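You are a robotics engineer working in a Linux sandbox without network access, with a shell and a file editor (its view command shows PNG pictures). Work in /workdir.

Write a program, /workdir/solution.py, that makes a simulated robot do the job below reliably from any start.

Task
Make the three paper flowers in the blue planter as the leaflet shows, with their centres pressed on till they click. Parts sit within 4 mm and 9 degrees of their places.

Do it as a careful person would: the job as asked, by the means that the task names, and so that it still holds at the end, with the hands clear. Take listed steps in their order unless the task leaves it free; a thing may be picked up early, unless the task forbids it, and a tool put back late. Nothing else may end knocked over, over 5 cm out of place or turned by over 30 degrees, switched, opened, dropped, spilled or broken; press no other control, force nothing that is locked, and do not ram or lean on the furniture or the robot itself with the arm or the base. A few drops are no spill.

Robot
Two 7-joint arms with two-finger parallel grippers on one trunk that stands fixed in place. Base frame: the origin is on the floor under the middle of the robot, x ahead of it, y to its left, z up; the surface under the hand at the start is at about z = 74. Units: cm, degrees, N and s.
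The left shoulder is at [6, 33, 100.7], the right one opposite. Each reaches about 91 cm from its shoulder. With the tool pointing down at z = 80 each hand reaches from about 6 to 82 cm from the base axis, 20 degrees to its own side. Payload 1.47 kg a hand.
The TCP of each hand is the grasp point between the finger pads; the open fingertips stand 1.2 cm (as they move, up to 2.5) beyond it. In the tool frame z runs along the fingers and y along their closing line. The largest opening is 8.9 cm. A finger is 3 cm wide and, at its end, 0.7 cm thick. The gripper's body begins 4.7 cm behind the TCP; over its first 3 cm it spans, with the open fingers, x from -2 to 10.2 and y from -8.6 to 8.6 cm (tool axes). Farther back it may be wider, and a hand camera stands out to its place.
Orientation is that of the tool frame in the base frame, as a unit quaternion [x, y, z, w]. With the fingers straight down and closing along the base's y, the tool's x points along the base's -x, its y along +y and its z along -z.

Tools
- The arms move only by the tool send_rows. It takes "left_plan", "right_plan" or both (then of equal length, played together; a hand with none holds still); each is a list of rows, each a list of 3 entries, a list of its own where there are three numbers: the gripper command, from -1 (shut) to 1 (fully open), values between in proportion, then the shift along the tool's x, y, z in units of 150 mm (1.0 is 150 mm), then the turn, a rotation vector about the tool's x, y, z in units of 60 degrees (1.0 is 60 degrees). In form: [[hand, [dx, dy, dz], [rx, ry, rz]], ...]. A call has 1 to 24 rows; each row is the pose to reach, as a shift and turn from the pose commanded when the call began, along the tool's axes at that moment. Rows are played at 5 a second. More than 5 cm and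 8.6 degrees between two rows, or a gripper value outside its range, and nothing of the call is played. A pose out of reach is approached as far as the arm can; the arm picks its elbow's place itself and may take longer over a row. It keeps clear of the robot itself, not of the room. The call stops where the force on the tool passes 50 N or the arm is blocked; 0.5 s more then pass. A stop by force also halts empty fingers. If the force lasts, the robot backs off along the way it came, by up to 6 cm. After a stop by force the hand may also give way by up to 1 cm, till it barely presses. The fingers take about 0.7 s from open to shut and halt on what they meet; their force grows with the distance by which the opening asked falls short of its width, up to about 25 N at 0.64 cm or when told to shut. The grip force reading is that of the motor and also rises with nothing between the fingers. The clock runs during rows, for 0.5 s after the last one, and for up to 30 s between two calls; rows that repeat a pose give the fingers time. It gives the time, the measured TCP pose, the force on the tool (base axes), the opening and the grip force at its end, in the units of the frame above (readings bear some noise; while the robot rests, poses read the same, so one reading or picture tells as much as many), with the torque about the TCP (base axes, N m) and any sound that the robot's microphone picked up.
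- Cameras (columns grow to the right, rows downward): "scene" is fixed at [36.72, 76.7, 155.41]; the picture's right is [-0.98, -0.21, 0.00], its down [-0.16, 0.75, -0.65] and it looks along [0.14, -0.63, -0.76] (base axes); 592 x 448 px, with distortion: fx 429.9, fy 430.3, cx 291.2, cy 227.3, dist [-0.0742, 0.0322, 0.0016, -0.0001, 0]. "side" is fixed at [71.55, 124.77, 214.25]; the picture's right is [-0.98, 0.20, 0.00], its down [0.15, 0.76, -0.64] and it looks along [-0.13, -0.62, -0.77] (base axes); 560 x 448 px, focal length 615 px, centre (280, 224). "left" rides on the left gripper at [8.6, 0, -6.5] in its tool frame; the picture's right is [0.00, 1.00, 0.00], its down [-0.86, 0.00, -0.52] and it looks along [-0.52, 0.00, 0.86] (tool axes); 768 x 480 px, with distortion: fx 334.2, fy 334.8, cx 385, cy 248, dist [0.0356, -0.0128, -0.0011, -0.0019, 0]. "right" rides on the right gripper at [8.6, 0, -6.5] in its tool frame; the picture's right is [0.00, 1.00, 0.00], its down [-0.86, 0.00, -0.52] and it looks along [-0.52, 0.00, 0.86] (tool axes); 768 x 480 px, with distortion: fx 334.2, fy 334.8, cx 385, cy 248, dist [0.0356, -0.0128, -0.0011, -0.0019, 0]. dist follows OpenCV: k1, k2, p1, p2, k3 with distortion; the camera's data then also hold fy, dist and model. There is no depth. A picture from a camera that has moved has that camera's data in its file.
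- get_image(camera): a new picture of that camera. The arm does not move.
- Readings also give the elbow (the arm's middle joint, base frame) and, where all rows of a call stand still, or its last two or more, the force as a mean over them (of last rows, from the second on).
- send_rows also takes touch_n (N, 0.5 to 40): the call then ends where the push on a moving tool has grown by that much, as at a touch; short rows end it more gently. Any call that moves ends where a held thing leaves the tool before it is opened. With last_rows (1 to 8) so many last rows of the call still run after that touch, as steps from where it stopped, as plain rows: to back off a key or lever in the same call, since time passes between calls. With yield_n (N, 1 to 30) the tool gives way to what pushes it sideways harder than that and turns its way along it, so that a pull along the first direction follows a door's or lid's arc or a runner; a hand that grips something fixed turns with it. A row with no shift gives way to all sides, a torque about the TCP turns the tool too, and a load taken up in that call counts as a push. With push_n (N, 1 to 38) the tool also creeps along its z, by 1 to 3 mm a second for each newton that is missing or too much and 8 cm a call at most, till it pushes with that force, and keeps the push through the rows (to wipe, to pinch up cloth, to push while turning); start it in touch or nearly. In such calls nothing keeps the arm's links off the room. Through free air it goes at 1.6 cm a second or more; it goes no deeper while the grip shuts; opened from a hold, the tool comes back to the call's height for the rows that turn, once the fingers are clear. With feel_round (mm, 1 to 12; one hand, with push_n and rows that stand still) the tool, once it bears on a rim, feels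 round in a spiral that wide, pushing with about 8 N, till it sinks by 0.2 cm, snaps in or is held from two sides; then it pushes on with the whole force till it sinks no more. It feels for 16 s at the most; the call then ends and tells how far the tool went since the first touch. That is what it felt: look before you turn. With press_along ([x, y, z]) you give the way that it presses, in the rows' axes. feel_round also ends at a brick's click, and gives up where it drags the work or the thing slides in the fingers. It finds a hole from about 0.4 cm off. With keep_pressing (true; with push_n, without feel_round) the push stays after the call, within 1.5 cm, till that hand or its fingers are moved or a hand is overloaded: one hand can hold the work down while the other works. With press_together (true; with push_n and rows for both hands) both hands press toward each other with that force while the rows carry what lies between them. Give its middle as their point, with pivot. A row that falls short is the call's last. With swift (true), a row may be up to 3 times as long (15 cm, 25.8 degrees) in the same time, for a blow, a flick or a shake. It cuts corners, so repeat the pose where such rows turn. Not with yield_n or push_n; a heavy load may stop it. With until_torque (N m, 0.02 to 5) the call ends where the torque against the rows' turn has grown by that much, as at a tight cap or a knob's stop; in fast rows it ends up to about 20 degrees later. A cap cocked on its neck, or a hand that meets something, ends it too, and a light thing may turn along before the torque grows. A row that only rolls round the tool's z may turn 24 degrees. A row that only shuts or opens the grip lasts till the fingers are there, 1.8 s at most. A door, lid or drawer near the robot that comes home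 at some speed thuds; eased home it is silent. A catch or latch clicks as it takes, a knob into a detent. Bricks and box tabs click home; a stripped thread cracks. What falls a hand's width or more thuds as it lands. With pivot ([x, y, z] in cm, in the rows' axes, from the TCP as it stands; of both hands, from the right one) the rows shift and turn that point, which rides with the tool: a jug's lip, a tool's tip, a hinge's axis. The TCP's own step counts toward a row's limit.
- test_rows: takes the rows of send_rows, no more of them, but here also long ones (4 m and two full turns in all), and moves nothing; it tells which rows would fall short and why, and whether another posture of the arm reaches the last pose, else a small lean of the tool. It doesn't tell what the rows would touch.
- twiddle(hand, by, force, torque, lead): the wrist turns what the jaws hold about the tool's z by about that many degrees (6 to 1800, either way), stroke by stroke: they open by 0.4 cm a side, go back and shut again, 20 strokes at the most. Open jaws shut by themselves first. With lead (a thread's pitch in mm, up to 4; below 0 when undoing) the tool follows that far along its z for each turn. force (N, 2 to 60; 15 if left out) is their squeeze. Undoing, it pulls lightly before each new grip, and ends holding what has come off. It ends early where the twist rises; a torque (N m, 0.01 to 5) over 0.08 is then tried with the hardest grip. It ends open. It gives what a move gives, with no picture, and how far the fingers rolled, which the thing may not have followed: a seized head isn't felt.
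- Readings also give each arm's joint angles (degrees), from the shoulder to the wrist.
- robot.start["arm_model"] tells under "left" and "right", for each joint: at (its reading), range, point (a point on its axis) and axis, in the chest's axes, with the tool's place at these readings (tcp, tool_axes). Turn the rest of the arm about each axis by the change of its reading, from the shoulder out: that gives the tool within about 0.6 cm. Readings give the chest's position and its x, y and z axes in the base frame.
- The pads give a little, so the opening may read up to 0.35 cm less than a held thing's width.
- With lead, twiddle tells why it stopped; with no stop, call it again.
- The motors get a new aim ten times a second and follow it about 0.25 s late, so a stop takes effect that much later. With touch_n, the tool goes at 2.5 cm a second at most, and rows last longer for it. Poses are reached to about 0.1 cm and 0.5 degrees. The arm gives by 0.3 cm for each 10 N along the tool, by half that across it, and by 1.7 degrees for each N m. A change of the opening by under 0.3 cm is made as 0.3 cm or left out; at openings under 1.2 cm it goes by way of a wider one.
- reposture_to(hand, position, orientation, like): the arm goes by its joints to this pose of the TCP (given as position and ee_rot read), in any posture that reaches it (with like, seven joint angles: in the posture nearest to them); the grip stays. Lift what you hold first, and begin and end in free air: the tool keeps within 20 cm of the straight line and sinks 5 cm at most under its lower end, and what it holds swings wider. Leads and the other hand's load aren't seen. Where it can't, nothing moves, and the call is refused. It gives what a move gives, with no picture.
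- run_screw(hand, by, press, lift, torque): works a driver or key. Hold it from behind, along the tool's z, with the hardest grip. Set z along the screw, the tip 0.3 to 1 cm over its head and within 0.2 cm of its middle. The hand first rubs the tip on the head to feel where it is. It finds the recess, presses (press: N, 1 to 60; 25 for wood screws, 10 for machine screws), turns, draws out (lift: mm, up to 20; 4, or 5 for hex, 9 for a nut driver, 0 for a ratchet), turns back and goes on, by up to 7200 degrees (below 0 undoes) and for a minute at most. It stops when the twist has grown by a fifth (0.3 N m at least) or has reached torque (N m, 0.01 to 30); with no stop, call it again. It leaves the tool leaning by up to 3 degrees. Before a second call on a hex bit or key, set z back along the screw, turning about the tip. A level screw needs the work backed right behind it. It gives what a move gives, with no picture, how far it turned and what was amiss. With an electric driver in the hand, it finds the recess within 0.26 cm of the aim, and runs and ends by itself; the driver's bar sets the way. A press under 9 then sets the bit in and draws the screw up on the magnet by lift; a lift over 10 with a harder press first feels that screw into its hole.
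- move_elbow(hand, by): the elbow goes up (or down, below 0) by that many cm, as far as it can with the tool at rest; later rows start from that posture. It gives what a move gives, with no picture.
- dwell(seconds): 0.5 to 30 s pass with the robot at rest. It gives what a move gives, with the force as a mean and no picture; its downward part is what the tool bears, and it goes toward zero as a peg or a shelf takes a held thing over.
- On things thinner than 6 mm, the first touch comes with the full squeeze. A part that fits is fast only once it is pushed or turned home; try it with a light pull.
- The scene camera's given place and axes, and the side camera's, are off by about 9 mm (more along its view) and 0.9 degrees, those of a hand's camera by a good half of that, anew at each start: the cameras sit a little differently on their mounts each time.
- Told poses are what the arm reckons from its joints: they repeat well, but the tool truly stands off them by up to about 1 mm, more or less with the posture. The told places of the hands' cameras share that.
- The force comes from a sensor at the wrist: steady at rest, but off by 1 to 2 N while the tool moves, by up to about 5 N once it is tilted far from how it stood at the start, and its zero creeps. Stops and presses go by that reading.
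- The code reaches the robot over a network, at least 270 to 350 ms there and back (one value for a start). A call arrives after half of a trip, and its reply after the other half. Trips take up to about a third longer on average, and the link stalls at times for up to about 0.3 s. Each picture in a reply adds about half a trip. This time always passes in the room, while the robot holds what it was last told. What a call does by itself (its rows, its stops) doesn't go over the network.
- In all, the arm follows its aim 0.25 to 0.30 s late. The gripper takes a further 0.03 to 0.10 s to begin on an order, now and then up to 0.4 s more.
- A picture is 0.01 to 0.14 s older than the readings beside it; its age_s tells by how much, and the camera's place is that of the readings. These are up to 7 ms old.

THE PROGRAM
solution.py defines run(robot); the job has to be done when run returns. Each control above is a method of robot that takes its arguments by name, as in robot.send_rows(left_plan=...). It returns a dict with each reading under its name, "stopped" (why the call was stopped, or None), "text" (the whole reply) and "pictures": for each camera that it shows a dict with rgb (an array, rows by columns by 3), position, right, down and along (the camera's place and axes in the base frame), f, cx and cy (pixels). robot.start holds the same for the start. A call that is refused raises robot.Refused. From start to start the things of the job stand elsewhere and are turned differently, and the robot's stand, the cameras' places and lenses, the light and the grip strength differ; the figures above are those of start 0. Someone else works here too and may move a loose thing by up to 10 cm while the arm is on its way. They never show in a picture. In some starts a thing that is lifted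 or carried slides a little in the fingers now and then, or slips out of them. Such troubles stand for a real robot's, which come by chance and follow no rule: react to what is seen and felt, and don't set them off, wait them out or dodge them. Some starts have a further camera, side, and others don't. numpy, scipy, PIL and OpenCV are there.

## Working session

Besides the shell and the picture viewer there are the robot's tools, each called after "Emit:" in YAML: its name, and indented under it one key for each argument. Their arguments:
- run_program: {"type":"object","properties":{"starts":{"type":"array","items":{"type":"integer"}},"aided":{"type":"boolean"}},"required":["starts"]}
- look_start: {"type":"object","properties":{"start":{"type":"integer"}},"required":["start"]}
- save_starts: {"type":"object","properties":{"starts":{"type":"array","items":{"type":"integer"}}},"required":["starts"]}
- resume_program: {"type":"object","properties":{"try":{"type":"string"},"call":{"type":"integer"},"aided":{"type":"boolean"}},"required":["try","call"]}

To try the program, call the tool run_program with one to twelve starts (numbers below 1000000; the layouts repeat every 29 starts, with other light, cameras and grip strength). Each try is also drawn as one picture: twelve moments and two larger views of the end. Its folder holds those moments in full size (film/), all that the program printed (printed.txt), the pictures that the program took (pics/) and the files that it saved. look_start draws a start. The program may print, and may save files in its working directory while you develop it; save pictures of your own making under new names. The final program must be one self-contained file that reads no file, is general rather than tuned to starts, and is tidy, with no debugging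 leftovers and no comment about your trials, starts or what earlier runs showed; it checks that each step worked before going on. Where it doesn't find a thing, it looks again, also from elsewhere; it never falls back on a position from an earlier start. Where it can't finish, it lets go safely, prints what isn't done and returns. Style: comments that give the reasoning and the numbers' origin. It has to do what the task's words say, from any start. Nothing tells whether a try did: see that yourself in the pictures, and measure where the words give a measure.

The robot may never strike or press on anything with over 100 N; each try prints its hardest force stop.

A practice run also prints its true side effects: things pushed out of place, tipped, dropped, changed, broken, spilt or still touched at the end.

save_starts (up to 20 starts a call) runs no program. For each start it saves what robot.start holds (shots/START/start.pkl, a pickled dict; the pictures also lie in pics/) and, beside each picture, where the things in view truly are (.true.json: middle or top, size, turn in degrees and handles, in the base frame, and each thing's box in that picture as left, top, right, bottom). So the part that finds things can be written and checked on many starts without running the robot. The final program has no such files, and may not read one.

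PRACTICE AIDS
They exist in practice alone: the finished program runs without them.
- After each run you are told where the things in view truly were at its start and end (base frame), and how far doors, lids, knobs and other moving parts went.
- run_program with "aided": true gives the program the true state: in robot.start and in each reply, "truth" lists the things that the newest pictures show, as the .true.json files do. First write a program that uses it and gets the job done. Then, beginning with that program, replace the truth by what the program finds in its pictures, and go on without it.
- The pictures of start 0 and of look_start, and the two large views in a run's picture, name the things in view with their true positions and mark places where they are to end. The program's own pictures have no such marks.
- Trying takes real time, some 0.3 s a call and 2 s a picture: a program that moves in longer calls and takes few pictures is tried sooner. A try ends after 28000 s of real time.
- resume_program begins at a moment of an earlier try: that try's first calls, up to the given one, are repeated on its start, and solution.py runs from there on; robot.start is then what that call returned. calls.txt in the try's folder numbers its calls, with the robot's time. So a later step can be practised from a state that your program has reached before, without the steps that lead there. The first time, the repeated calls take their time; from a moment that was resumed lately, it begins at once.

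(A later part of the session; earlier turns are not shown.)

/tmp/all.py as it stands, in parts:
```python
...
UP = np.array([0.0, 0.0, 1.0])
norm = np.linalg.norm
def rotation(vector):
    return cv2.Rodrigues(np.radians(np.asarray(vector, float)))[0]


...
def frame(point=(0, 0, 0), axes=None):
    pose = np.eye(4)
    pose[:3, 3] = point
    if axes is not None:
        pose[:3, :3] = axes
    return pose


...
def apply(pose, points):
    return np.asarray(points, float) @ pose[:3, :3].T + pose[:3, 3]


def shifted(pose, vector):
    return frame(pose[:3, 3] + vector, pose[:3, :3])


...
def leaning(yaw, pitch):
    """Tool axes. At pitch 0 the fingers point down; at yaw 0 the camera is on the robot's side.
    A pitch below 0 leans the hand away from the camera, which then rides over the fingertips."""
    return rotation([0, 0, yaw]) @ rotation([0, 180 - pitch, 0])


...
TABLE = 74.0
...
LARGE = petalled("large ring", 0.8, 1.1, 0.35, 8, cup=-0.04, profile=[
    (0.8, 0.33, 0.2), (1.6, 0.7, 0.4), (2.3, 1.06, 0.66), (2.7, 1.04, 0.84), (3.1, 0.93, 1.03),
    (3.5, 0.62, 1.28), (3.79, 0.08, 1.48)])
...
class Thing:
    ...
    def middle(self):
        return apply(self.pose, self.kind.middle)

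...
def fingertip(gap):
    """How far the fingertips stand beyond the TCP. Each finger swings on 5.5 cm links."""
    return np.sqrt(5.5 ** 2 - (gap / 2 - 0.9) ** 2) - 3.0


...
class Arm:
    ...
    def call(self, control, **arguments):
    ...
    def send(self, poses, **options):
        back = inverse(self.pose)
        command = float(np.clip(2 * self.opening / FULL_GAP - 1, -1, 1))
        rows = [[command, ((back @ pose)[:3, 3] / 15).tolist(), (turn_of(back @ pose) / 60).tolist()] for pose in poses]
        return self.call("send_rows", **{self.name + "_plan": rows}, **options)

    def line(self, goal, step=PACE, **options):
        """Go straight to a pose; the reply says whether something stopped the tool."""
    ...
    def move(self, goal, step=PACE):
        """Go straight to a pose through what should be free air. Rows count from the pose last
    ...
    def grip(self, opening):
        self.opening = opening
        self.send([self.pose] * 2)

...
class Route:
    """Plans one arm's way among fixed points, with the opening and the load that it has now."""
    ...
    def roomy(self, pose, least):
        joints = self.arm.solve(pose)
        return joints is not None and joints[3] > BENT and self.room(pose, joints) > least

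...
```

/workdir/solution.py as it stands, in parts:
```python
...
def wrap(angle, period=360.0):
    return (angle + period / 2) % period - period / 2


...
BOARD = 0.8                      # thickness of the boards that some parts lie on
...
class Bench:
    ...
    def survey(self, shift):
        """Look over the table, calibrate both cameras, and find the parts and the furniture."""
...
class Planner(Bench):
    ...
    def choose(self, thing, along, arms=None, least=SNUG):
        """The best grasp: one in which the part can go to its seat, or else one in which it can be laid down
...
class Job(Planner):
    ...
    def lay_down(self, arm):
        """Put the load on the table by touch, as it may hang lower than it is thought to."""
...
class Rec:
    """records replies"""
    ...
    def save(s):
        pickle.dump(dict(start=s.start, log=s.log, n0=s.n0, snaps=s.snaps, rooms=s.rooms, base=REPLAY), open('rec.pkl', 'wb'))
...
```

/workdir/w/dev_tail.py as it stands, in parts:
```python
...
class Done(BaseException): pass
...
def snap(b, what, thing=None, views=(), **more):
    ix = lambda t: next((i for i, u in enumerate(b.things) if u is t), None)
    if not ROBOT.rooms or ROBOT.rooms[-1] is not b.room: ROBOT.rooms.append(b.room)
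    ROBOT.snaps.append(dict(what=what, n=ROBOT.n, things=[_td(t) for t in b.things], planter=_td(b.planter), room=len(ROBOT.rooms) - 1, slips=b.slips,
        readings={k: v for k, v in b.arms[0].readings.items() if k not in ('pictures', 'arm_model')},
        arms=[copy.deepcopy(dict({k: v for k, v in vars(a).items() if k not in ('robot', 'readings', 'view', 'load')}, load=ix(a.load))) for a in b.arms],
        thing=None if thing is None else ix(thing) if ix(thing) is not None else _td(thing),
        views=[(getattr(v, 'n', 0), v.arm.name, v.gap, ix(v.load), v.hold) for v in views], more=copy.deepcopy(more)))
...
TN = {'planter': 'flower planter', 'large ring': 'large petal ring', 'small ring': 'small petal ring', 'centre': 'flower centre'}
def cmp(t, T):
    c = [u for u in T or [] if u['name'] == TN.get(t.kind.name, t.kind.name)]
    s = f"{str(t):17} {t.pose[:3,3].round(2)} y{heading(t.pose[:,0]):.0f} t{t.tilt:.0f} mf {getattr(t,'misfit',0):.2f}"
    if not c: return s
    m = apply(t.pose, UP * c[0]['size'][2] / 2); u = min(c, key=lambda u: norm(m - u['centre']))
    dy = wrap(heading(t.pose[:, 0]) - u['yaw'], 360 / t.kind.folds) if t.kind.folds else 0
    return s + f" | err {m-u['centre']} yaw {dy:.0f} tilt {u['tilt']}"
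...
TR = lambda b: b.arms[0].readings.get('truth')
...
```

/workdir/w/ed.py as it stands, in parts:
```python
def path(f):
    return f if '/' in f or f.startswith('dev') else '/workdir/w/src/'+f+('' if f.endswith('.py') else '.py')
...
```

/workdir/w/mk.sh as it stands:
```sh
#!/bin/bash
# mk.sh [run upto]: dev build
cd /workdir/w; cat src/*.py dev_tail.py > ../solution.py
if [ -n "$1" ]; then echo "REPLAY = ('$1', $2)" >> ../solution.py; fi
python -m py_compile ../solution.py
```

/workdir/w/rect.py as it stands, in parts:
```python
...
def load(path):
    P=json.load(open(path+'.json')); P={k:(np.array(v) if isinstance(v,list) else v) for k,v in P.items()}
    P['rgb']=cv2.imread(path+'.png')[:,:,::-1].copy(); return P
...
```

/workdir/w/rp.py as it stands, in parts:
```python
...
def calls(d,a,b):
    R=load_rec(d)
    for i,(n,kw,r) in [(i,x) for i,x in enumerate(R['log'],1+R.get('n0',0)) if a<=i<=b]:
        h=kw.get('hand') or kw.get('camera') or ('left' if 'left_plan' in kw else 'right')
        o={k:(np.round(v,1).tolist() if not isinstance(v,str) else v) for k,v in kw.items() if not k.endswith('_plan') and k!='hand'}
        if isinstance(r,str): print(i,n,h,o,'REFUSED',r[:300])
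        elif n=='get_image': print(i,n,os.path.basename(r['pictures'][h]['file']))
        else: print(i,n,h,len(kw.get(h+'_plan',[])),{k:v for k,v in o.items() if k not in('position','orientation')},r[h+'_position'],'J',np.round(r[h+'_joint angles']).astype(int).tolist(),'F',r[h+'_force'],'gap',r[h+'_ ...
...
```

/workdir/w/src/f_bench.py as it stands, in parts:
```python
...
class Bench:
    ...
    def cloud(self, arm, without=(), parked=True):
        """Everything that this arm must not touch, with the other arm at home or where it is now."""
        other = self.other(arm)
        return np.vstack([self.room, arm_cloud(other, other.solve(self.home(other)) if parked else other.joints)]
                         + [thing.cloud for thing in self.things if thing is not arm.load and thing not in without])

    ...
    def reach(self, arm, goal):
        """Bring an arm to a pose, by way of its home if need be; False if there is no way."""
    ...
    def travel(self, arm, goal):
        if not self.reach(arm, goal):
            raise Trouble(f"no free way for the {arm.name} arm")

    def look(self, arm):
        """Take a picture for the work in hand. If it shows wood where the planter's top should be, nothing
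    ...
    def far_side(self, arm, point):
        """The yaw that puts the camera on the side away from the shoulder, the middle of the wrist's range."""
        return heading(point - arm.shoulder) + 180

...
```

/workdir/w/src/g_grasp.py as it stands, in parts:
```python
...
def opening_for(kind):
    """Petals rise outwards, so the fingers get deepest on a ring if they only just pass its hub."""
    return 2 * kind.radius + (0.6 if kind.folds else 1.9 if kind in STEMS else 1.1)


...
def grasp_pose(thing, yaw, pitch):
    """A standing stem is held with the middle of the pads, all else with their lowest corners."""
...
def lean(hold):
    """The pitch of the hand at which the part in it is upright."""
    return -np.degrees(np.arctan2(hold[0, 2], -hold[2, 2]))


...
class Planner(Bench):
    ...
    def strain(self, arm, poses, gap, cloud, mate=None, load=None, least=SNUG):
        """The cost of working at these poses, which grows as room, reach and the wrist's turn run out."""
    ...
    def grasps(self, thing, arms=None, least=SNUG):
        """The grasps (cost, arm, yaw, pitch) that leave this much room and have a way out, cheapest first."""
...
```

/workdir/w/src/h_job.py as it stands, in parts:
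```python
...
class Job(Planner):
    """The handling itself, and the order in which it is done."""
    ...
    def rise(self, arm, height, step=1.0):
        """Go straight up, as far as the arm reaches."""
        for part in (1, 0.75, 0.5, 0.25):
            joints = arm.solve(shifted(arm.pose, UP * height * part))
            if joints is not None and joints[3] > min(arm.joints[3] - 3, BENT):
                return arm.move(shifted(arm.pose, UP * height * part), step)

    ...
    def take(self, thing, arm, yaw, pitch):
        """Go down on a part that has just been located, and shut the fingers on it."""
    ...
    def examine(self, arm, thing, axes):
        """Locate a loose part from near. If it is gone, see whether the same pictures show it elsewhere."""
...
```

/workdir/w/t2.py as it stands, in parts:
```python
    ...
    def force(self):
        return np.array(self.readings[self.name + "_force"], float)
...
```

```bash
cd /workdir/w; grep -n "^\[.*survey\|^\[[0-9]*\] choose" /workdir/runs/070_start121/log.txt | head -3; cat > t_up.py <<'E'

def _truth(b, t):
    c = [u for u in b.arms[0].call('get_image', camera='scene')['truth'] if u['name'] == TN.get(t.kind.name, t.kind.name)]
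    u = min(c, key=lambda u: norm(t.middle - u['centre'])); return u
def upturn(b, t, spot):
    """test only: leave a ring upside down"""
    for cost, arm, yaw, pitch in b.grasps(t):
        pose = grasp_pose(t, yaw, 30)
        if b.strain(arm, [pose, shifted(pose, 4 * UP)], 2.2, b.cloud(arm, [t]), t.cloud) < np.inf: break
    arm.grip(opening_for(t.kind)); b.examine(arm, t, leaning(yaw, 0)); b.take(t, arm, yaw, 30); b.rise(arm, 5, 0.6)
    best = None
    for tilt, h in ((-115, 0), (-115, 2), (-112, 4), (-112, 6)):
        for yaw in range(0, 360, 15):
            axes = leaning(yaw, lean(arm.hold) + tilt); goal = frame(np.array([*spot, TABLE + t.kind.span + 1.5 + h]) - axes @ apply(arm.hold, t.kind.middle), axes)
            if Route(arm, b.cloud(arm)).roomy(shifted(goal, 6 * UP), 1.0) and Route(arm, b.cloud(arm)).roomy(goal, 0.1) and b.reach(arm, shifted(goal, 6 * UP)): best = goal; break
        if best is not None: break
    print('DROP at', best[:3, 3], yaw, tilt, h)
    arm.line(best, 0.3, touch_n=3); arm.load = None
    arm.grip(2.6); arm.send([arm.pose] * 5); arm.move(shifted(arm.pose, -arm.pose[:3, 2] * 3 + UP * 2), 0.4); b.rise(arm, 8)
    print('LANDED', _truth(b, t))
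    t.pose = frame((*_truth(b, t)['centre'][:2], TABLE + 1.48), rotation([180, 0, 0]))
    return arm
E
cat > t_up1.py <<'E'
def _mf(b):
    t = min((t for t in b.things if t.kind is LARGE), key=lambda t: t.middle[0])
    arm = upturn(b, t, (42, 8))
    yaw = b.far_side(arm, t.middle)
    b.examine(arm, t, leaning(yaw, 0)); print('SEEN', cmp(t, TR(b)))
    snap(b, 'add')
    top = t.pose[:3, 3].copy()
    def at(gap, dz, dx=0, yaw=yaw): return frame(top + UP * (fingertip(gap) + dz) + leaning(yaw, 0) @ (dx, 0, 0), leaning(yaw, 0))
    arm.grip(0); b.travel(arm, at(0, 5)); arm.move(at(0, 0.6))
    arm.line(at(0, -0.5), 0.03, touch_n=1.5); print('SHUT touch', arm.pose[2, 3] - fingertip(arm.gap) - TABLE, arm.gap, arm.force)
    for gap, turn in ((1.8, 0), (2.2, 0), (1.8, 22), (3.0, 0), (4.0, 0), (5.0, 0), (6.0, 0), (7.0, 0)):
        arm.move(shifted(arm.pose, 1.0 * UP)); arm.grip(gap); arm.move(at(gap, 0.3, yaw=yaw + turn))
        arm.line(at(gap, -1.3, yaw=yaw + turn), 0.07, touch_n=1.5); print('touch', gap, turn, arm.pose[2, 3] - fingertip(arm.gap) - TABLE, arm.gap, arm.force)
        arm.move(at(gap, 0.5, yaw=yaw + turn))
    print(_truth(b, t))
    for shut in (1.5, 1.3, 0):
        arm.grip(1.85); arm.move(at(1.85, 0.3)); arm.line(at(1.85, -0.6), 0.04, touch_n=1.5); z = arm.pose[2, 3] - fingertip(arm.gap) - TABLE
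        arm.grip(shut); g = arm.gap; f = arm.force; arm.line(shifted(arm.pose, 1.5 * UP), 0.15); arm.look()
        print('HUB', shut, z, g, f, arm.gap, arm.readings[arm.name + '_grasp_force'], _truth(b, t)['centre'])
        arm.line(shifted(arm.pose, -1.3 * UP), 0.15, touch_n=2); arm.grip(2.2); arm.move(at(2.2, 1))
        u = _truth(b, t)
        if norm(u['centre'][:2] - top[:2]) > 0.3: b.rise(arm, 5); b.examine(arm, t, leaning(yaw, 0)); top = t.pose[:3, 3].copy(); b.travel(arm, at(2.2, 5))
    raise Done()
Job.make_flowers = _mf
Job.stand_back = lambda self: None
E
python - <<'E'
import pickle
R=pickle.load(open('/workdir/runs/070_start121/rec.pkl','rb'))
print([(S['what'],S['n']) for S in R['snaps'] if S['what'] in('add','mount','fetch')][:4])
E
```

```text
3:[58] survey: 
22:[58] choose: yellow centre [ 50. -13.] cost 11.9 left (180, -38) False
26:[64] choose: yellow centre [ 50. -13.] cost 11.9 left (180, -38) False
[('add', 58), ('fetch', 58), ('add', 81), ('fetch', 86)]
```

```bash
cd /workdir/w; ./mk.sh 070_start121 58; cat t_up.py t_up1.py >> ../solution.py; python -m py_compile ../solution.py
```

```text
(no output)
```

Emit:
resume_program:
  try: "070_start121"
  call: 58
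  aided: true

```text
start 121: the program ran to its end; ended at 321 s after 110 calls; force stops 0; side effects: none; picture: runs/072_start121/film.png
truly, at the start (base frame, cm): flower planter middle [57.0, -3.3, 76.3], turned -96.0 degrees; short stem middle [49.9, 18.5, 81.6], turned 90.0 degrees; leaf pair middle [54.7, -39.2, 75.5], turned -156.0 degrees; large petal ring middle [40.1, 28.7, 74.7], turned -93.0 degrees; small petal ring middle [57.6, -31.2, 75.4], turned 86.0 degrees; tall stem middle [71.1, 18.5, 83.6], turned 90.0 degrees; leaf pair middle [66.9, -46.9, 74.7], turned -35.0 degrees; large petal ring middle [71.1, 29.5, 75.5], turned 90.0 degrees; small petal ring middle [47.1, -27.7, 75.4], turned 108.0 degrees; short stem middle [60.5, 18.5, 81.6], turned 90.0 degrees; leaf pair middle [82.6, -32.1, 74.7], turned -36.0 degrees; large petal ring middle [52.0, 32.0, 75.5], turned -63.0 degrees; small petal ring middle [69.0, -28.0, 75.4], turned -171.0 degrees; flower centre middle [49.9, -13.3, 74.8], turned 168.0 degrees; flower centre middle [46.7, -8.3, 74.8], turned -21.0 degrees; flower centre middle [63.6, -20.1, 75.6], turned -70.0 degrees
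truly, at the end (base frame, cm): flower planter middle [57.0, -3.3, 76.3], turned -96.0 degrees; short stem middle [49.9, 18.5, 81.6], turned 90.0 degrees; leaf pair middle [54.7, -39.2, 75.5], turned -156.0 degrees; large petal ring middle [47.4, 9.3, 74.7], turned -2.0 degrees; small petal ring middle [57.6, -31.2, 75.4], turned 86.0 degrees; tall stem middle [71.1, 18.5, 83.6], turned 90.0 degrees; leaf pair middle [66.9, -46.9, 74.7], turned -35.0 degrees; large petal ring middle [71.1, 29.5, 75.5], turned 90.0 degrees; small petal ring middle [47.1, -27.7, 75.4], turned 108.0 degrees; short stem middle [60.5, 18.5, 81.6], turned 90.0 degrees; leaf pair middle [82.6, -32.1, 74.7], turned -36.0 degrees; large petal ring middle [52.0, 32.0, 75.5], turned -63.0 degrees; small petal ring middle [69.0, -28.0, 75.4], turned -171.0 degrees; flower centre middle [49.9, -13.3, 74.8], turned 168.0 degrees; flower centre middle [46.7, -8.3, 74.8], turned -21.0 degrees; flower centre middle [63.6, -20.1, 75.6], turned -70.0 degrees
cut short
calls 167 cpu 4
```

```bash
cd /workdir/runs; d=$(ls -d 07* | tail -1); echo $d; cut -c1-260 $d/log.txt | tail -50
```

```text
072_start121
[64] refine: 2v pink large ring   [40.16 28.8  74.  ] y-3 t0 mf 0.00 | err [0.06 0.1  0.05] yaw -0 tilt 0
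[67] refine: 1v pink large ring   [40.15 28.78 74.03] y-3 t0 mf 0.06 | err [0.05 0.08 0.08] yaw -0 tilt 0
[71] take: gap 1.6 above plan 0.03 F [-0.1 -0.3  0.9]
   [72] REFUSED reposture_to it found no way there; nothing moved [ 73.  27.  -1. 132. -77.  89. 159.] [  5.   0.  18. 144. -35.  54. -42.]
DROP at [39.76  6.71 80.23] 210 -115 2
LANDED {'name': 'large petal ring', 'centre': [47.4, 9.3, 74.7], 'size': [7.6, 7.6, 1.5], 'yaw': -3.0, 'tilt': 0, 'foot_top_z': [74.0, 75.5]}
[86] refine: 2v pink large ring   [47.4   9.37 76.35] y-2 t179 mf 0.06 | err [0.01 0.06 0.9 ] yaw 1 tilt 0
SEEN pink large ring   [47.4   9.37 76.35] y-2 t179 mf 0.06 | err [0.01 0.06 0.9 ] yaw 1 tilt 0
SHUT touch 1.8957581349705919 0.0 [-0.2 -0.6  0.3]
touch 1.8 0 1.0216221214708128 1.8 [ 0.1 -0.2  0.4]
touch 2.2 0 1.055259688006302 2.2 [-0.1 -0.4  0.3]
touch 1.8 22 1.0416221214708088 1.8 [-0.1 -0.9  0.2]
touch 3.0 0 1.0844473483361554 3.0 [-0.1 -0.6  0.2]
touch 4.0 0 1.0627446873478164 4.0 [ 0.  -0.7 -0.2]
touch 5.0 0 1.2594932747016685 5.0 [ 0.  -0.5  0. ]
touch 6.0 0 1.4783161106152676 6.0 [-0.3 -0.3  0.5]
touch 7.0 0 1.474973795049749 7.0 [ 0.3 -0.6  0.9]
{'name': 'large petal ring', 'centre': [47.4, 9.3, 74.7], 'size': [7.6, 7.6, 1.5], 'yaw': -2.0, 'tilt': 0, 'foot_top_z': [74.0, 75.5]}
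HUB 1.5 1.7516221214708168 1.52 [-0.2 -0.4 -0.3] 1.52 0.1 [47.4, 9.3, 74.7]
HUB 1.3 1.8039362790589308 1.32 [-0.1 -0.4 -0.3] 1.32 0.0 [47.4, 9.3, 74.7]
HUB 0 1.6831582673457888 0.0 [ 0.1 -0.3 -0.2] 0.0 21.7 [47.4, 9.3, 74.7]
cut short
calls 167 cpu 4
```

```bash
cd /workdir/w; python - <<'E'
import glob,os
for run in ('069_start121','069_start116'):
    d='/workdir/runs/'+run
    fs=[os.path.basename(f) for f in sorted(glob.glob(d+'/pics/*.png'),key=lambda f:int(os.path.basename(f).split('_')[0])) if not os.path.basename(f).startswith('000')]
    cs=[l.split() for l in open(d+'/calls.txt') if 'get_image' in l]
    print(len(fs),len(cs),[(c[0],f) for c,f in zip(cs,fs) if 58<int(f.split('_')[0])<110 or 530<int(f.split('_')[0])<565])
E
cat > t_up2.py <<'E'
_Rec = Rec
def run(robot):
    global ROBOT
    start = pickle.load(open('/workdir/shots/121/start.pkl', 'rb'))
    ROBOT = Rec(robot, 0, start)
    import sys, io; out = sys.stdout; sys.stdout = io.StringIO()
    try:
        b = Job(ROBOT); b.arms[0].readings.update({k: v for k, v in robot.start.items() if k != 'pictures'})
        for a in b.arms: a.opening = a.gap; a.grip(a.gap)
        for a in b.arms:
            if a.pose[2, 3] < TABLE + 24: a.move(shifted(a.pose, UP * (TABLE + 26 - a.pose[2, 3])))
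        b.survey(0); snap(b, 'add')
        for t in b.things: print(cmp(t, TR(b)))
    except Exception: traceback.print_exc(file=sys.stdout)
    ROBOT.save(); text = sys.stdout.getvalue(); sys.stdout = out; open('log.txt', 'w').write(text)
E
./mk.sh; cat t_up2.py >> ../solution.py
```

```text
288 288 [('46', '059_right.png'), ('48', '061_right.png'), ('50', '064_right.png'), ('53', '068_right.png'), ('55', '070_right.png'), ('57', '073_right.png'), ('58', '074_right.png'), ('62', '080_left.png'), ('64', '082_left.png'), ('66', '085_left.png'), ('68', '087_left.png'), ('70', '090_left.png'), ('72', '092_left.png'), ('74', '094_left.png'), ('76', '097_left.png'), ('78', '099_left.png'), ('80', '101_left.png'), ('82', '104_left.png'), ('84', '106_left.png'), ('86', '109_left.png'), ('480', '533_right.png'), ('484', '537_right.png'), ('486', '539_right.png'), ('488', '542_right.png'), ('490', '544_right.png'), ('498', '552_right.png'), ('500', '554_right.png'), ('505', '559_right.png'), ('507', '561_right.png')]
277 277 [('48', '061_right.png'), ('51', '065_right.png'), ('53', '067_right.png'), ('55', '070_right.png'), ('57', '072_right.png'), ('59', '075_right.png'), ('60', '076_right.png'), ('63', '080_left.png'), ('65', '082_left.png'), ('68', '086_left.png'), ('71', '090_left.png'), ('73', '093_left.png'), ('79', '100_left.png'), ('81', '103_left.png'), ('83', '105_left.png'), ('478', '532_left.png'), ('482', '536_left.png'), ('486', '540_right.png'), ('488', '542_right.png'), ('490', '544_right.png'), ('497', '551_right.png'), ('506', '562_right.png'), ('508', '564_right.png')]
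```

Emit:
resume_program:
  try: "069_start121"
  call: 66
  aided: true

```text
start 121: the program ran to its end; ended at 255 s after 70 calls; force stops 0; side effects: none; picture: runs/073_start121/film.png
truly, at the start (base frame, cm): flower planter middle [57.0, -3.3, 76.3], turned -96.0 degrees; short stem middle [49.9, 18.5, 81.6], turned 90.0 degrees; leaf pair middle [54.7, -39.2, 75.5], turned -156.0 degrees; large petal ring middle [40.1, 28.7, 74.7], turned -93.0 degrees; small petal ring middle [57.6, -31.2, 75.4], turned 86.0 degrees; tall stem middle [71.1, 18.5, 83.6], turned 90.0 degrees; leaf pair middle [66.9, -46.9, 74.7], turned -35.0 degrees; large petal ring middle [71.1, 29.5, 75.5], turned 90.0 degrees; small petal ring middle [47.1, -27.7, 75.4], turned 108.0 degrees; short stem middle [60.5, 18.5, 81.6], turned 90.0 degrees; leaf pair middle [82.6, -32.1, 74.7], turned -36.0 degrees; large petal ring middle [52.0, 32.0, 75.5], turned -63.0 degrees; small petal ring middle [69.0, -28.0, 75.4], turned -171.0 degrees; flower centre middle [49.9, -13.3, 74.8], turned 168.0 degrees; flower centre middle [46.7, -8.3, 74.8], turned -21.0 degrees; flower centre middle [63.6, -20.1, 75.6], turned -70.0 degrees
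truly, at the end (base frame, cm): flower planter middle [57.6, -6.3, 76.3], turned -98.0 degrees; short stem middle [52.0, 9.1, 81.6], turned 117.0 degrees; leaf pair middle [54.8, -39.6, 75.5], turned -156.0 degrees; large petal ring middle [50.1, 29.0, 75.5], turned 62.0 degrees; small petal ring middle [57.7, -31.6, 75.4], turned 86.0 degrees; tall stem middle [72.0, 16.0, 83.6], turned 109.0 degrees; leaf pair middle [66.9, -46.9, 74.7], turned -35.0 degrees; large petal ring middle [68.4, 26.4, 75.5], turned 110.0 degrees; small petal ring middle [47.2, -28.1, 75.4], turned 108.0 degrees; short stem middle [61.9, 12.8, 81.6], turned 107.0 degrees; leaf pair middle [82.6, -32.1, 74.7], turned -36.0 degrees; large petal ring middle [49.3, 22.4, 75.6], turned -48.0 degrees; small petal ring middle [69.0, -28.4, 75.4], turned -171.0 degrees; flower centre middle [49.9, -13.3, 74.8], turned 168.0 degrees; flower centre middle [46.7, -8.3, 74.8], turned -21.0 degrees; flower centre middle [63.6, -20.5, 75.6], turned -70.0 degrees
```

```bash
cd /workdir/runs; d=$(ls -d 07* | tail -1); echo $d; cut -c1-200 $d/log.txt | tail -22; head -3 $d/calls.txt; tail -1 $d/calls.txt
```

```text
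073_start121
     yellow centre     [ 49.94 -13.23  74.02] y-6 t0 mf 0.00 | err [0.04 0.07 0.02] yaw 0 tilt 0
     yellow centre     [46.8  -8.24 74.05] y0 t0 mf 0.00 | err [0.1  0.06 0.05] yaw 0 tilt 0
 room 5461 clock 252.8
pale blue planter [57.69 -6.16 74.  ] y82 t0 mf 1.00 | err [0.09 0.14 0.05] yaw 0 tilt 0
green short stem  [52.05  9.2  74.85] y0 t0 mf 0.01 | err [0.06 0.09 0.05] yaw 0 tilt 0
wood socket       [52.05  9.2  74.85] y0 t0 mf 1.00
green short stem  [62.01 12.49 74.86] y-0 t3 mf 0.01 | err [0.09 0.11 0.04] yaw 0 tilt 2
wood socket       [62.01 12.49 74.86] y0 t0 mf 1.00
green tall stem   [72.11 16.08 74.86] y1 t0 mf 0.00 | err [0.08 0.09 0.06] yaw 0 tilt 0
wood socket       [72.11 16.08 74.86] y0 t0 mf 1.00
green leaf pair   [ 54.84 -39.49  74.71] y24 t3 mf 0.10 | err [ 0.01  0.14 -0.09] yaw 0 tilt 0
green leaf pair   [ 66.93 -46.81  74.  ] y145 t2 mf 0.02 | err [ 0.04  0.12 -0.01] yaw 0 tilt 0
green leaf pair   [ 82.76 -31.97  73.93] y143 t4 mf 0.01 | err [ 0.13  0.09 -0.07] yaw -1 tilt 0
pink large ring   [49.79 23.24 75.95] y-4 t22 mf 0.26 | err [0.31 0.62 1.05] yaw -1 tilt 8
pink large ring   [49.96 28.86 75.36] y17 t26 mf 0.23 | err [0.15 0.   0.53] yaw -0 tilt 167
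purple large ring [68.53 26.49 74.69] y20 t1 mf 0.01 | err [ 0.11  0.09 -0.06] yaw 0 tilt 0
white small ring  [ 57.75 -31.5   74.86] y26 t0 mf 0.05 | err [0.05 0.1  0.11] yaw 0 tilt 0
white small ring  [ 69.14 -28.28  74.83] y9 t1 mf 0.04 | err [0.15 0.12 0.08] yaw 0 tilt 0
orange small ring [ 47.21 -27.97  74.81] y48 t1 mf 0.11 | err [0.01 0.14 0.06] yaw -0 tilt 0
yellow centre     [ 63.72 -20.38  74.86] y-2 t0 mf 0.00 | err [0.12 0.12 0.06] yaw 0 tilt 0
yellow centre     [ 49.94 -13.23  74.02] y-6 t0 mf 0.00 | err [0.04 0.07 0.02] yaw 0 tilt 0
yellow centre     [46.8  -8.24 74.05] y0 t0 mf 0.00 | err [0.1  0.06 0.05] yaw 0 tilt 0
1 3.9 s reposture_to
2 7.8 s reposture_to
3 8.1 s get_image
136 254.4 s get_image
```

```bash
cd /workdir/w; cat > t_up1.py <<'E'
def _mf(b):
    rings = sorted((t for t in b.things if t.colour == 'pink'), key=lambda t: t.middle[1]); o, t = rings
    o.pose = frame((49.4, 22.5, 74.85), rotation([0, 0, -48])); t.pose = frame((50.15, 29.05, 76.3), rotation([0, 0, 62]) @ rotation([180, 0, 0]))
    g = b.choose(o, None); arm = g.arm; arm.grip(2.2); b.take(o, arm, g.yaw, g.pitch); b.rise(arm, 4, 0.6); b.lay_down(arm)
    arm = b.arms[1]; u = _truth(b, t); print(u)
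    t.pose = frame((u['centre'][0] + .08, u['centre'][1] + .08, u['foot_top_z'][1]), rotation([0, 0, u['yaw']]) @ rotation([180, 0, 0]))
    yaw = b.far_side(arm, t.middle)
    b.examine(arm, t, leaning(yaw, 0)); print('SEEN', cmp(t, TR(b)))
    snap(b, 'add')
    top = t.pose[:3, 3].copy(); top[2] = u['foot_top_z'][1]
    def at(gap, dz, dx=0, yaw=yaw): return frame(top + UP * (fingertip(gap) + dz) + leaning(yaw, 0) @ (dx, 0, 0), leaning(yaw, 0))
    arm.grip(0); b.travel(arm, at(0, 5)); arm.move(at(0, 0.6))
    arm.line(at(0, -0.5), 0.05, touch_n=1.5); print('SHUT touch', arm.pose[2, 3] - fingertip(arm.gap) - top[2], arm.gap, arm.force)
    for gap, turn in ((1.85, 0), (2.2, 0), (1.85, 22), (3.0, 0), (5.0, 0)):
        arm.move(shifted(arm.pose, 1.0 * UP)); arm.grip(gap); arm.move(at(gap, 0.3, yaw=yaw + turn))
        arm.line(at(gap, -1.2, yaw=yaw + turn), 0.07, touch_n=1.5); print('touch', gap, turn, arm.pose[2, 3] - fingertip(arm.gap) - top[2], arm.gap, arm.force)
        arm.move(at(gap, 0.5, yaw=yaw + turn))
    print(_truth(b, t))
    for shut in (1.53, 1.3, 0):
        arm.grip(1.9); arm.move(at(1.9, 0.3)); arm.line(at(1.9, -0.6), 0.05, touch_n=1.5); z = arm.pose[2, 3] - fingertip(arm.gap) - top[2]
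        arm.grip(shut); g = arm.gap; f = arm.force; arm.line(shifted(arm.pose, 1.5 * UP), 0.15); arm.look()
        print('HUB', shut, z, g, f, arm.gap, arm.readings[arm.name + '_grasp_force'], _truth(b, t)['centre'])
        arm.line(shifted(arm.pose, -1.3 * UP), 0.15, touch_n=2); arm.grip(2.2); arm.move(at(2.2, 1))
        u = _truth(b, t)
        if norm(u['centre'][:2] - top[:2]) > 0.3: top[:2] = np.array(u['centre'][:2]) + 0.08
    raise Done()
Job.make_flowers = _mf
Job.stand_back = lambda self: None
E
./mk.sh 073_start121 70; cat t_up.py t_up1.py >> ../solution.py; python - <<'E'
import pickle
R=pickle.load(open('/workdir/runs/073_start121/rec.pkl','rb'))
print([(S['what'],S['n']) for S in R['snaps'] if S['what'] in('add','mount','fetch')][:4])
E
```

```text
[('add', 70)]
```

Emit:
resume_program:
  try: "073_start121"
  call: 136
  aided: true

```text
start 121: the program ran to its end; ended at 416 s after 87 calls; force stops 0; side effects: none; picture: runs/074_start121/film.png
truly, at the start (base frame, cm): flower planter middle [57.0, -3.3, 76.3], turned -96.0 degrees; short stem middle [49.9, 18.5, 81.6], turned 90.0 degrees; leaf pair middle [54.7, -39.2, 75.5], turned -156.0 degrees; large petal ring middle [40.1, 28.7, 74.7], turned -93.0 degrees; small petal ring middle [57.6, -31.2, 75.4], turned 86.0 degrees; tall stem middle [71.1, 18.5, 83.6], turned 90.0 degrees; leaf pair middle [66.9, -46.9, 74.7], turned -35.0 degrees; large petal ring middle [71.1, 29.5, 75.5], turned 90.0 degrees; small petal ring middle [47.1, -27.7, 75.4], turned 108.0 degrees; short stem middle [60.5, 18.5, 81.6], turned 90.0 degrees; leaf pair middle [82.6, -32.1, 74.7], turned -36.0 degrees; large petal ring middle [52.0, 32.0, 75.5], turned -63.0 degrees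; small petal ring middle [69.0, -28.0, 75.4], turned -171.0 degrees; flower centre middle [49.9, -13.3, 74.8], turned 168.0 degrees; flower centre middle [46.7, -8.3, 74.8], turned -21.0 degrees; flower centre middle [63.6, -20.1, 75.6], turned -70.0 degrees
truly, at the end (base frame, cm): flower planter middle [57.6, -6.3, 76.3], turned -98.0 degrees; short stem middle [52.0, 9.1, 81.6], turned 117.0 degrees; leaf pair middle [54.8, -39.6, 75.5], turned -156.0 degrees; large petal ring middle [49.6, 27.8, 75.5], turned 58.0 degrees; small petal ring middle [57.7, -31.6, 75.4], turned 86.0 degrees; tall stem middle [72.0, 16.0, 83.6], turned 109.0 degrees; leaf pair middle [66.9, -46.9, 74.7], turned -35.0 degrees; large petal ring middle [68.4, 26.4, 75.5], turned 110.0 degrees; small petal ring middle [47.2, -28.1, 75.4], turned 108.0 degrees; short stem middle [62.0, 12.5, 81.6], turned 107.0 degrees; leaf pair middle [82.6, -32.1, 74.7], turned -36.0 degrees; large petal ring middle [35.3, 4.0, 74.7], turned 40.0 degrees; small petal ring middle [69.0, -28.4, 75.4], turned -171.0 degrees; flower centre middle [49.9, -13.3, 74.8], turned 168.0 degrees; flower centre middle [46.7, -8.3, 74.8], turned -21.0 degrees; flower centre middle [63.6, -20.5, 75.6], turned -70.0 degrees
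cut short
calls 157 cpu 10
```

```bash
cd /workdir/runs; d=$(ls -d 07* | tail -1); echo $d; cut -c1-200 $d/log.txt | tail -32; tail -1 $d/calls.txt
```

```text
074_start121
[70] choose: pink large ring [49. 22.] cost 10.6 left (90, -25) False
[74] refine: 1v pink large ring   [49.26 22.7  74.84] y-48 t0 mf 0.02 | err [-0.05  0.31 -0.01] yaw 0 tilt 8
[78] take: gap 1.6 above plan 0.10 F [ 0.1 -0.3 -0.1]
[89] refine: 2v pink large ring   [35.3   4.05 74.  ] y40 t0 mf 0.01 | err [0.   0.05 0.05] yaw 0 tilt 0
[89] lay_down: done
{'name': 'large petal ring', 'centre': [49.6, 27.7, 75.5], 'size': [7.6, 7.6, 1.5], 'yaw': 58.0, 'tilt': 180, 'foot_top_z': [74.8, 76.3]}
[94] refine: 2v pink large ring   [49.62 27.86 76.16] y58 t180 mf 0.01 | err [ 0.02  0.16 -0.09] yaw -0 tilt 180
SEEN pink large ring   [49.62 27.86 76.16] y58 t180 mf 0.01 | err [ 0.02  0.16 -0.09] yaw -0 tilt 180
SHUT touch -0.1179856025138406 0.0 [ 0.1 -0.4 -0.2]
touch 1.85 0 -0.17197615954474088 1.88 [-0.2 -0.3  0.3]
touch 2.2 0 -0.19848404947812526 2.2 [-0.2  0.  -0.3]
touch 1.85 22 -0.23197615954474315 1.88 [ 0.1 -0.4  0.5]
touch 3.0 0 -0.3092963891482725 3.0 [ 0.  -0.3  0.2]
touch 5.0 0 -0.6542504627827554 5.0 [-0.4 -0.3  0.4]
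{'name': 'large petal ring', 'centre': [49.6, 27.7, 75.5], 'size': [7.6, 7.6, 1.5], 'yaw': 58.0, 'tilt': 180, 'foot_top_z': [74.8, 76.3]}
HUB 1.53 -0.17197615954474088 1.48 [ 0.2 -0.6  0.4] 1.48 0.0 [49.6, 27.8, 75.5]
HUB 1.3 -0.15858583113809743 1.28 [ 0.1 -0.3  1. ] 1.28 0.0 [49.6, 27.8, 75.5]
HUB 0 -0.16505205333835704 0.0 [-0.3 -0.5  0.1] 0.0 22.4 [49.6, 27.8, 75.5]
cut short
calls 157 cpu 10
223 416.0 s get_image
```

```bash
cd /workdir/w; python - <<'E'
import pickle
R=pickle.load(open('/workdir/runs/074_start121/rec.pkl','rb'))
print([(S['what'],S['n']) for S in R['snaps'] if S['what'] in('add','mount','fetch')][:4])
E
cat > t_up1.py <<'E'
def _mf(b):
    t = max((t for t in b.things if t.colour == 'pink'), key=lambda t: t.tilt); arm = b.arms[1]
    top = t.pose[:3, 3].copy(); floor = TABLE + BOARD
    G = lambda: (arm.gap, arm.readings[arm.name + '_grasp_force'], arm.force)
    yaw = min((13 + 90, 13 - 90), key=lambda y: abs(wrap(y - b.far_side(arm, t.middle))))
    def at(gap, dz): return frame((*top[:2], floor + fingertip(gap) + dz), leaning(yaw, 0))
    arm.grip(8.3); b.travel(arm, at(8.3, 5)); arm.move(at(8.3, 0.6))
    arm.line(at(8.3, -0.5), 0.05, touch_n=2); floor = arm.pose[2, 3] - fingertip(arm.gap); print('floor', floor, G())
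    for g in np.arange(7.8, 7.0, -0.05):
        arm.grip(8.3); arm.line(at(g, -0.02), 0.2); arm.grip(g); print('close', round(g, 2), G())
        if G()[1] > 1.0: break
    arm.look(); arm.line(shifted(arm.pose, 1.5 * UP), 0.15); arm.look(); print('lifted', G(), _truth(b, t))
    if _truth(b, t)['centre'][2] > 76:
        b.rise(arm, 8); arm.move(arm.pose @ frame(axes=rotation([0, 60, 0]))); arm.look(); print('turned', G(), _truth(b, t))
        arm.move(at(g, 3)); arm.line(at(g, 0), 0.1, touch_n=2); arm.grip(8.3); b.rise(arm, 6)
    print(_truth(b, t))
    raise Done()
Job.make_flowers = _mf
Job.stand_back = lambda self: None
E
./mk.sh 074_start121 94; cat t_up.py t_up1.py >> ../solution.py
```

```text
[('add', 94)]
```

Emit:
resume_program:
  try: "074_start121"
  call: 160
  aided: true

```text
start 121: the program ran to its end; ended at 369 s after 38 calls; force stops 0; side effects: none; picture: runs/075_start121/film.png
truly, at the start (base frame, cm): flower planter middle [57.0, -3.3, 76.3], turned -96.0 degrees; short stem middle [49.9, 18.5, 81.6], turned 90.0 degrees; leaf pair middle [54.7, -39.2, 75.5], turned -156.0 degrees; large petal ring middle [40.1, 28.7, 74.7], turned -93.0 degrees; small petal ring middle [57.6, -31.2, 75.4], turned 86.0 degrees; tall stem middle [71.1, 18.5, 83.6], turned 90.0 degrees; leaf pair middle [66.9, -46.9, 74.7], turned -35.0 degrees; large petal ring middle [71.1, 29.5, 75.5], turned 90.0 degrees; small petal ring middle [47.1, -27.7, 75.4], turned 108.0 degrees; short stem middle [60.5, 18.5, 81.6], turned 90.0 degrees; leaf pair middle [82.6, -32.1, 74.7], turned -36.0 degrees; large petal ring middle [52.0, 32.0, 75.5], turned -63.0 degrees; small petal ring middle [69.0, -28.0, 75.4], turned -171.0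 degrees; flower centre middle [49.9, -13.3, 74.8], turned 168.0 degrees; flower centre middle [46.7, -8.3, 74.8], turned -21.0 degrees; flower centre middle [63.6, -20.1, 75.6], turned -70.0 degrees
truly, at the end (base frame, cm): flower planter middle [57.6, -6.3, 76.3], turned -98.0 degrees; short stem middle [52.0, 9.1, 81.6], turned 117.0 degrees; leaf pair middle [54.8, -39.6, 75.5], turned -156.0 degrees; large petal ring middle [49.6, 27.7, 75.5], turned 58.0 degrees; small petal ring middle [57.7, -31.6, 75.4], turned 86.0 degrees; tall stem middle [72.0, 16.0, 83.6], turned 109.0 degrees; leaf pair middle [66.9, -46.9, 74.7], turned -35.0 degrees; large petal ring middle [68.4, 26.4, 75.5], turned 110.0 degrees; small petal ring middle [47.2, -28.1, 75.4], turned 108.0 degrees; short stem middle [62.0, 12.5, 81.6], turned 107.0 degrees; leaf pair middle [82.6, -32.1, 74.7], turned -36.0 degrees; large petal ring middle [35.3, 4.0, 74.7], turned 40.0 degrees; small petal ring middle [69.0, -28.4, 75.4], turned -171.0 degrees; flower centre middle [49.9, -13.3, 74.8], turned 168.0 degrees; flower centre middle [46.7, -8.3, 74.8], turned -21.0 degrees; flower centre middle [63.6, -20.5, 75.6], turned -70.0 degrees
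cut short
calls 132 cpu 1
```

```bash
cd /workdir/runs; d=$(ls -d 07* | tail -1); echo $d; cut -c1-200 $d/log.txt | tail -32; tail -1 $d/calls.txt
```

```text
075_start121
floor 74.71351116243504 (8.28, 0.3, array([ 0.6, -0.1,  0. ]))
close 7.8 (7.8, 0.4, array([0.5, 0. , 2. ]))
close 7.75 (7.8, 0.1, array([-0.2, -0.2,  0.1]))
close 7.7 (7.68, 0.1, array([ 0. , -0.3, -0.2]))
close 7.65 (7.68, 0.1, array([ 0.1, -0.3, -0.1]))
close 7.6 (7.6, 0.0, array([ 0. , -0.2,  0.1]))
close 7.55 (7.6, 0.0, array([-0.3, -0.4,  0.2]))
close 7.5 (7.52, 0.6, array([-0.3, -0.4,  1.4]))
close 7.45 (7.44, 1.0, array([ 0.1, -0.6,  0.4]))
   [126] STOP send_rows stopped in row 2 (left hand): the held thing left the tool; the commanded pose is now the measured one
close 7.4 (7.4, 1.6, array([-0.7, -0.3,  0.2]))
lifted (7.36, 0.1, array([-0.1, -0.4, -0.1])) {'name': 'large petal ring', 'centre': [49.6, 27.7, 75.5], 'size': [7.6, 7.6, 1.5], 'yaw': 58.0, 'tilt': 180, 'foot_top_z': [74.8, 76.3]}
{'name': 'large petal ring', 'centre': [49.6, 27.7, 75.5], 'size': [7.6, 7.6, 1.5], 'yaw': 58.0, 'tilt': 180, 'foot_top_z': [74.8, 76.3]}
cut short
calls 132 cpu 1
198 368.5 s get_image
```

```bash
cd /workdir/w; cat > t_up1.py <<'E'
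def _mf(b):
    t = max((t for t in b.things if t.colour == 'pink'), key=lambda t: t.tilt); arm = b.arms[1]
    top = t.pose[:3, 3].copy(); floor = 74.71
    G = lambda: (arm.gap, arm.readings[arm.name + '_grasp_force'], arm.force[2])
    yaw0 = min((13 + 90, 13 - 90), key=lambda y: abs(wrap(y - b.far_side(arm, t.middle)))); yaw = yaw0
    def at(gap, dz): return frame((*top[:2], floor + fingertip(gap) + dz), leaning(yaw, 0))
    arm.grip(8.3); b.travel(arm, at(8.3, 5)); u0 = u = _truth(b, t)
    for turn, press, most in ((0, 0.08, 3), (0, 0.08, 6), (22.5, 0.08, 3), (22.5, 0.08, 6), (22.5, 0.0, 6), (0, 0.0, 10)):
        yaw = yaw0 + turn + wrap(u['yaw'] - u0['yaw'], 45); top[:2] = t.pose[:2, 3] + np.array(u['centre'][:2]) - u0['centre'][:2]
        arm.grip(8.3); arm.move(at(8.3, 2)); arm.move(at(8.3, 0.4)); first = 7.5 if turn == 0 else 7.1; s = ''
        for g in np.arange(first, first - 0.7, -0.08):
            arm.grip(g + 0.4); arm.line(at(g, -press), 0.2); arm.grip(g); s += f' {g:.2f}:{G()}'
            if G()[1] > most: break
        print('CLOSE', turn, press, most, s)
        r = arm.line(shifted(arm.pose, 1.5 * UP), 0.15); u = _truth(b, t); print('  lifted', G(), u['centre'], u['tilt'], u['yaw'])
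        if u['centre'][2] > 76:
            arm.look(); b.rise(arm, 8); arm.line(arm.pose @ frame(axes=rotation([0, 60, 0]))); arm.look(); u = _truth(b, t); print('  turned', G(), u['centre'], u['tilt'])
            arm.move(at(g, 8)); arm.line(at(g, 0), 0.2, touch_n=2)
        arm.grip(8.3); b.rise(arm, 3); u = _truth(b, t)
        if u['tilt'] < 170: print('NOW', u); break
    raise Done()
Job.make_flowers = _mf
Job.stand_back = lambda self: None
E
./mk.sh 074_start121 94; cat t_up.py t_up1.py >> ../solution.py
```

```text
(no output)
```

Emit:
resume_program:
  try: "074_start121"
  call: 160
  aided: true

```text
start 121: the program ran to its end; ended at 449 s after 96 calls; force stops 0; side effects: none; picture: runs/076_start121/film.png
truly, at the start (base frame, cm): flower planter middle [57.0, -3.3, 76.3], turned -96.0 degrees; short stem middle [49.9, 18.5, 81.6], turned 90.0 degrees; leaf pair middle [54.7, -39.2, 75.5], turned -156.0 degrees; large petal ring middle [40.1, 28.7, 74.7], turned -93.0 degrees; small petal ring middle [57.6, -31.2, 75.4], turned 86.0 degrees; tall stem middle [71.1, 18.5, 83.6], turned 90.0 degrees; leaf pair middle [66.9, -46.9, 74.7], turned -35.0 degrees; large petal ring middle [71.1, 29.5, 75.5], turned 90.0 degrees; small petal ring middle [47.1, -27.7, 75.4], turned 108.0 degrees; short stem middle [60.5, 18.5, 81.6], turned 90.0 degrees; leaf pair middle [82.6, -32.1, 74.7], turned -36.0 degrees; large petal ring middle [52.0, 32.0, 75.5], turned -63.0 degrees; small petal ring middle [69.0, -28.0, 75.4], turned -171.0 degrees; flower centre middle [49.9, -13.3, 74.8], turned 168.0 degrees; flower centre middle [46.7, -8.3, 74.8], turned -21.0 degrees; flower centre middle [63.6, -20.1, 75.6], turned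 -70.0 degrees
truly, at the end (base frame, cm): flower planter middle [57.6, -6.3, 76.3], turned -98.0 degrees; short stem middle [52.0, 9.1, 81.6], turned 117.0 degrees; leaf pair middle [54.8, -39.6, 75.5], turned -156.0 degrees; large petal ring middle [49.8, 27.6, 75.5], turned 60.0 degrees; small petal ring middle [57.7, -31.6, 75.4], turned 86.0 degrees; tall stem middle [72.1, 16.0, 83.6], turned 109.0 degrees; leaf pair middle [66.9, -46.9, 74.7], turned -35.0 degrees; large petal ring middle [68.4, 26.4, 75.5], turned 110.0 degrees; small petal ring middle [47.2, -28.1, 75.4], turned 108.0 degrees; short stem middle [62.0, 12.5, 81.6], turned 107.0 degrees; leaf pair middle [82.6, -32.1, 74.7], turned -36.0 degrees; large petal ring middle [35.3, 4.0, 74.7], turned 40.0 degrees; small petal ring middle [69.0, -28.4, 75.4], turned -171.0 degrees; flower centre middle [49.9, -13.3, 74.8], turned 168.0 degrees; flower centre middle [46.7, -8.3, 74.8], turned -21.0 degrees; flower centre middle [63.6, -20.5, 75.6], turned -70.0 degrees
cut short
calls 190 cpu 1
```

```bash
cd /workdir/runs; d=$(ls -d 07* | tail -1); echo $d; sed 's/np.float64//g' $d/log.txt | cut -c1-300 | tail -32; tail -1 $d/calls.txt
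```

```text
076_start121
CLOSE 0 0.08 3  7.50:(7.52, 0.8, (2.6)) 7.42:(7.32, 2.5, (2.4)) 7.34:(7.4, 2.6, (2.1)) 7.26:(7.12, 12.6, (7.7))
   [114] STOP send_rows stopped in row 2 (left hand): the held thing left the tool; the commanded pose is now the measured one
  lifted (7.36, 1.1, (0.0)) [49.6, 27.7, 75.5] 180 58.0
   [133] STOP send_rows stopped in row 2 (left hand): the held thing left the tool; the commanded pose is now the measured one
   [136] STOP send_rows stopped in row 2 (left hand): the held thing left the tool; the commanded pose is now the measured one
   [142] STOP send_rows stopped in row 2 (left hand): the held thing left the tool; the commanded pose is now the measured one
   [145] STOP send_rows stopped in row 2 (left hand): the held thing left the tool; the commanded pose is now the measured one
   [148] STOP send_rows stopped in row 2 (left hand): the held thing left the tool; the commanded pose is now the measured one
CLOSE 0 0.08 6  7.50:(7.52, 0.3, (1.7)) 7.42:(7.52, 1.7, (2.0)) 7.34:(7.68, 0.8, (1.4)) 7.26:(7.32, 0.6, (1.0)) 7.18:(7.12, 1.8, (1.8)) 7.10:(7.12, 4.4, (4.1)) 7.02:(7.04, 2.5, (0.4)) 6.94:(6.96, 1.3, (2.4)) 6.86:(6.24, 9.2, (8.6))
  lifted (6.84, 0.0, (-0.3)) [49.8, 27.6, 75.5] 180 58.0
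CLOSE 22.5 0.08 3  7.10:(6.8, 0.1, (1.6)) 7.02:(6.92, 4.1, (6.8))
  lifted (7.12, 0.1, (-0.3)) [49.7, 27.6, 75.5] 180 59.0
CLOSE 22.5 0.08 6  7.10:(7.16, 1.5, (1.6)) 7.02:(6.88, 2.8, (2.8)) 6.94:(7.0, 0.6, (1.1)) 6.86:(6.84, 5.5, (5.3)) 6.78:(7.0, 8.7, (6.7))
   [186] STOP send_rows stopped in row 4 (left hand): the held thing left the tool; the commanded pose is now the measured one
  lifted (6.76, 1.5, (1.8)) [49.8, 27.5, 75.5] 170 60.0
NOW {'name': 'large petal ring', 'centre': [49.8, 27.6, 75.5], 'size': [7.6, 7.6, 1.5], 'yaw': 60.0, 'tilt': 167, 'foot_top_z': [73.7, 77.4]}
cut short
calls 190 cpu 1
256 448.9 s get_image
```

```bash
cd /workdir/w; cat > t_up1.py <<'E'
def _mf(b):
    t = max((t for t in b.things if t.colour == 'pink'), key=lambda t: t.tilt); arm = b.arms[1]
    top = t.pose[:3, 3].copy(); floor = 74.71
    G = lambda: (arm.gap, arm.readings[arm.name + '_grasp_force'], float(arm.force[2]))
    yaw0 = 193; yaw = yaw0; reach = 3.05
    def at(gap, dz): return frame((*top[:2], floor + fingertip(gap) + dz), leaning(yaw, 0)) @ frame((reach + 1.5, 0, 0))
    arm.grip(2.3); b.travel(arm, at(2.3, 5)); u0 = u = _truth(b, t)
    for reach, most in ((3.05, 2), (3.05, 5), (2.85, 5), (3.25, 5)):
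        yaw = yaw0 + wrap(u['yaw'] - u0['yaw'], 45); top[:2] = t.pose[:2, 3] + np.array(u['centre'][:2]) - u0['centre'][:2]
        arm.grip(2.3); arm.move(at(2.3, 2)); arm.move(at(2.3, 1.0)); arm.line(at(2.3, 0.12), 0.08, touch_n=1.5); s = ''; arm.look()
        print('DOWN', arm.pose[2, 3] - fingertip(2.3) - floor)
        for g in np.arange(2.0, 0.7, -0.08):
            arm.grip(g + 0.4); arm.grip(g); s += f' {g:.2f}:{G()}'
            if G()[1] > most: break
        print('CLOSE', reach, most, s)
        r = arm.line(shifted(arm.pose, 3 * UP), 0.2); u = _truth(b, t); print('  lifted', G(), u['centre'], u['tilt'], u['yaw'])
        if u['centre'][2] > 76:
            arm.look(); b.rise(arm, 8); arm.line(arm.pose @ frame(axes=rotation([0, 60, 0]))); arm.look(); u = _truth(b, t); print('  turned', G(), u['centre'], u['tilt'], u['yaw'])
            arm.move(at(g, 8)); arm.line(at(g, 0.1), 0.3, touch_n=2)
        arm.grip(2.3); b.rise(arm, 3); u = _truth(b, t)
        if u['tilt'] < 170: print('NOW', u); break
    raise Done()
Job.make_flowers = _mf
Job.stand_back = lambda self: None
E
./mk.sh 074_start121 94; cat t_up.py t_up1.py >> ../solution.py
```

```text
(no output)
```

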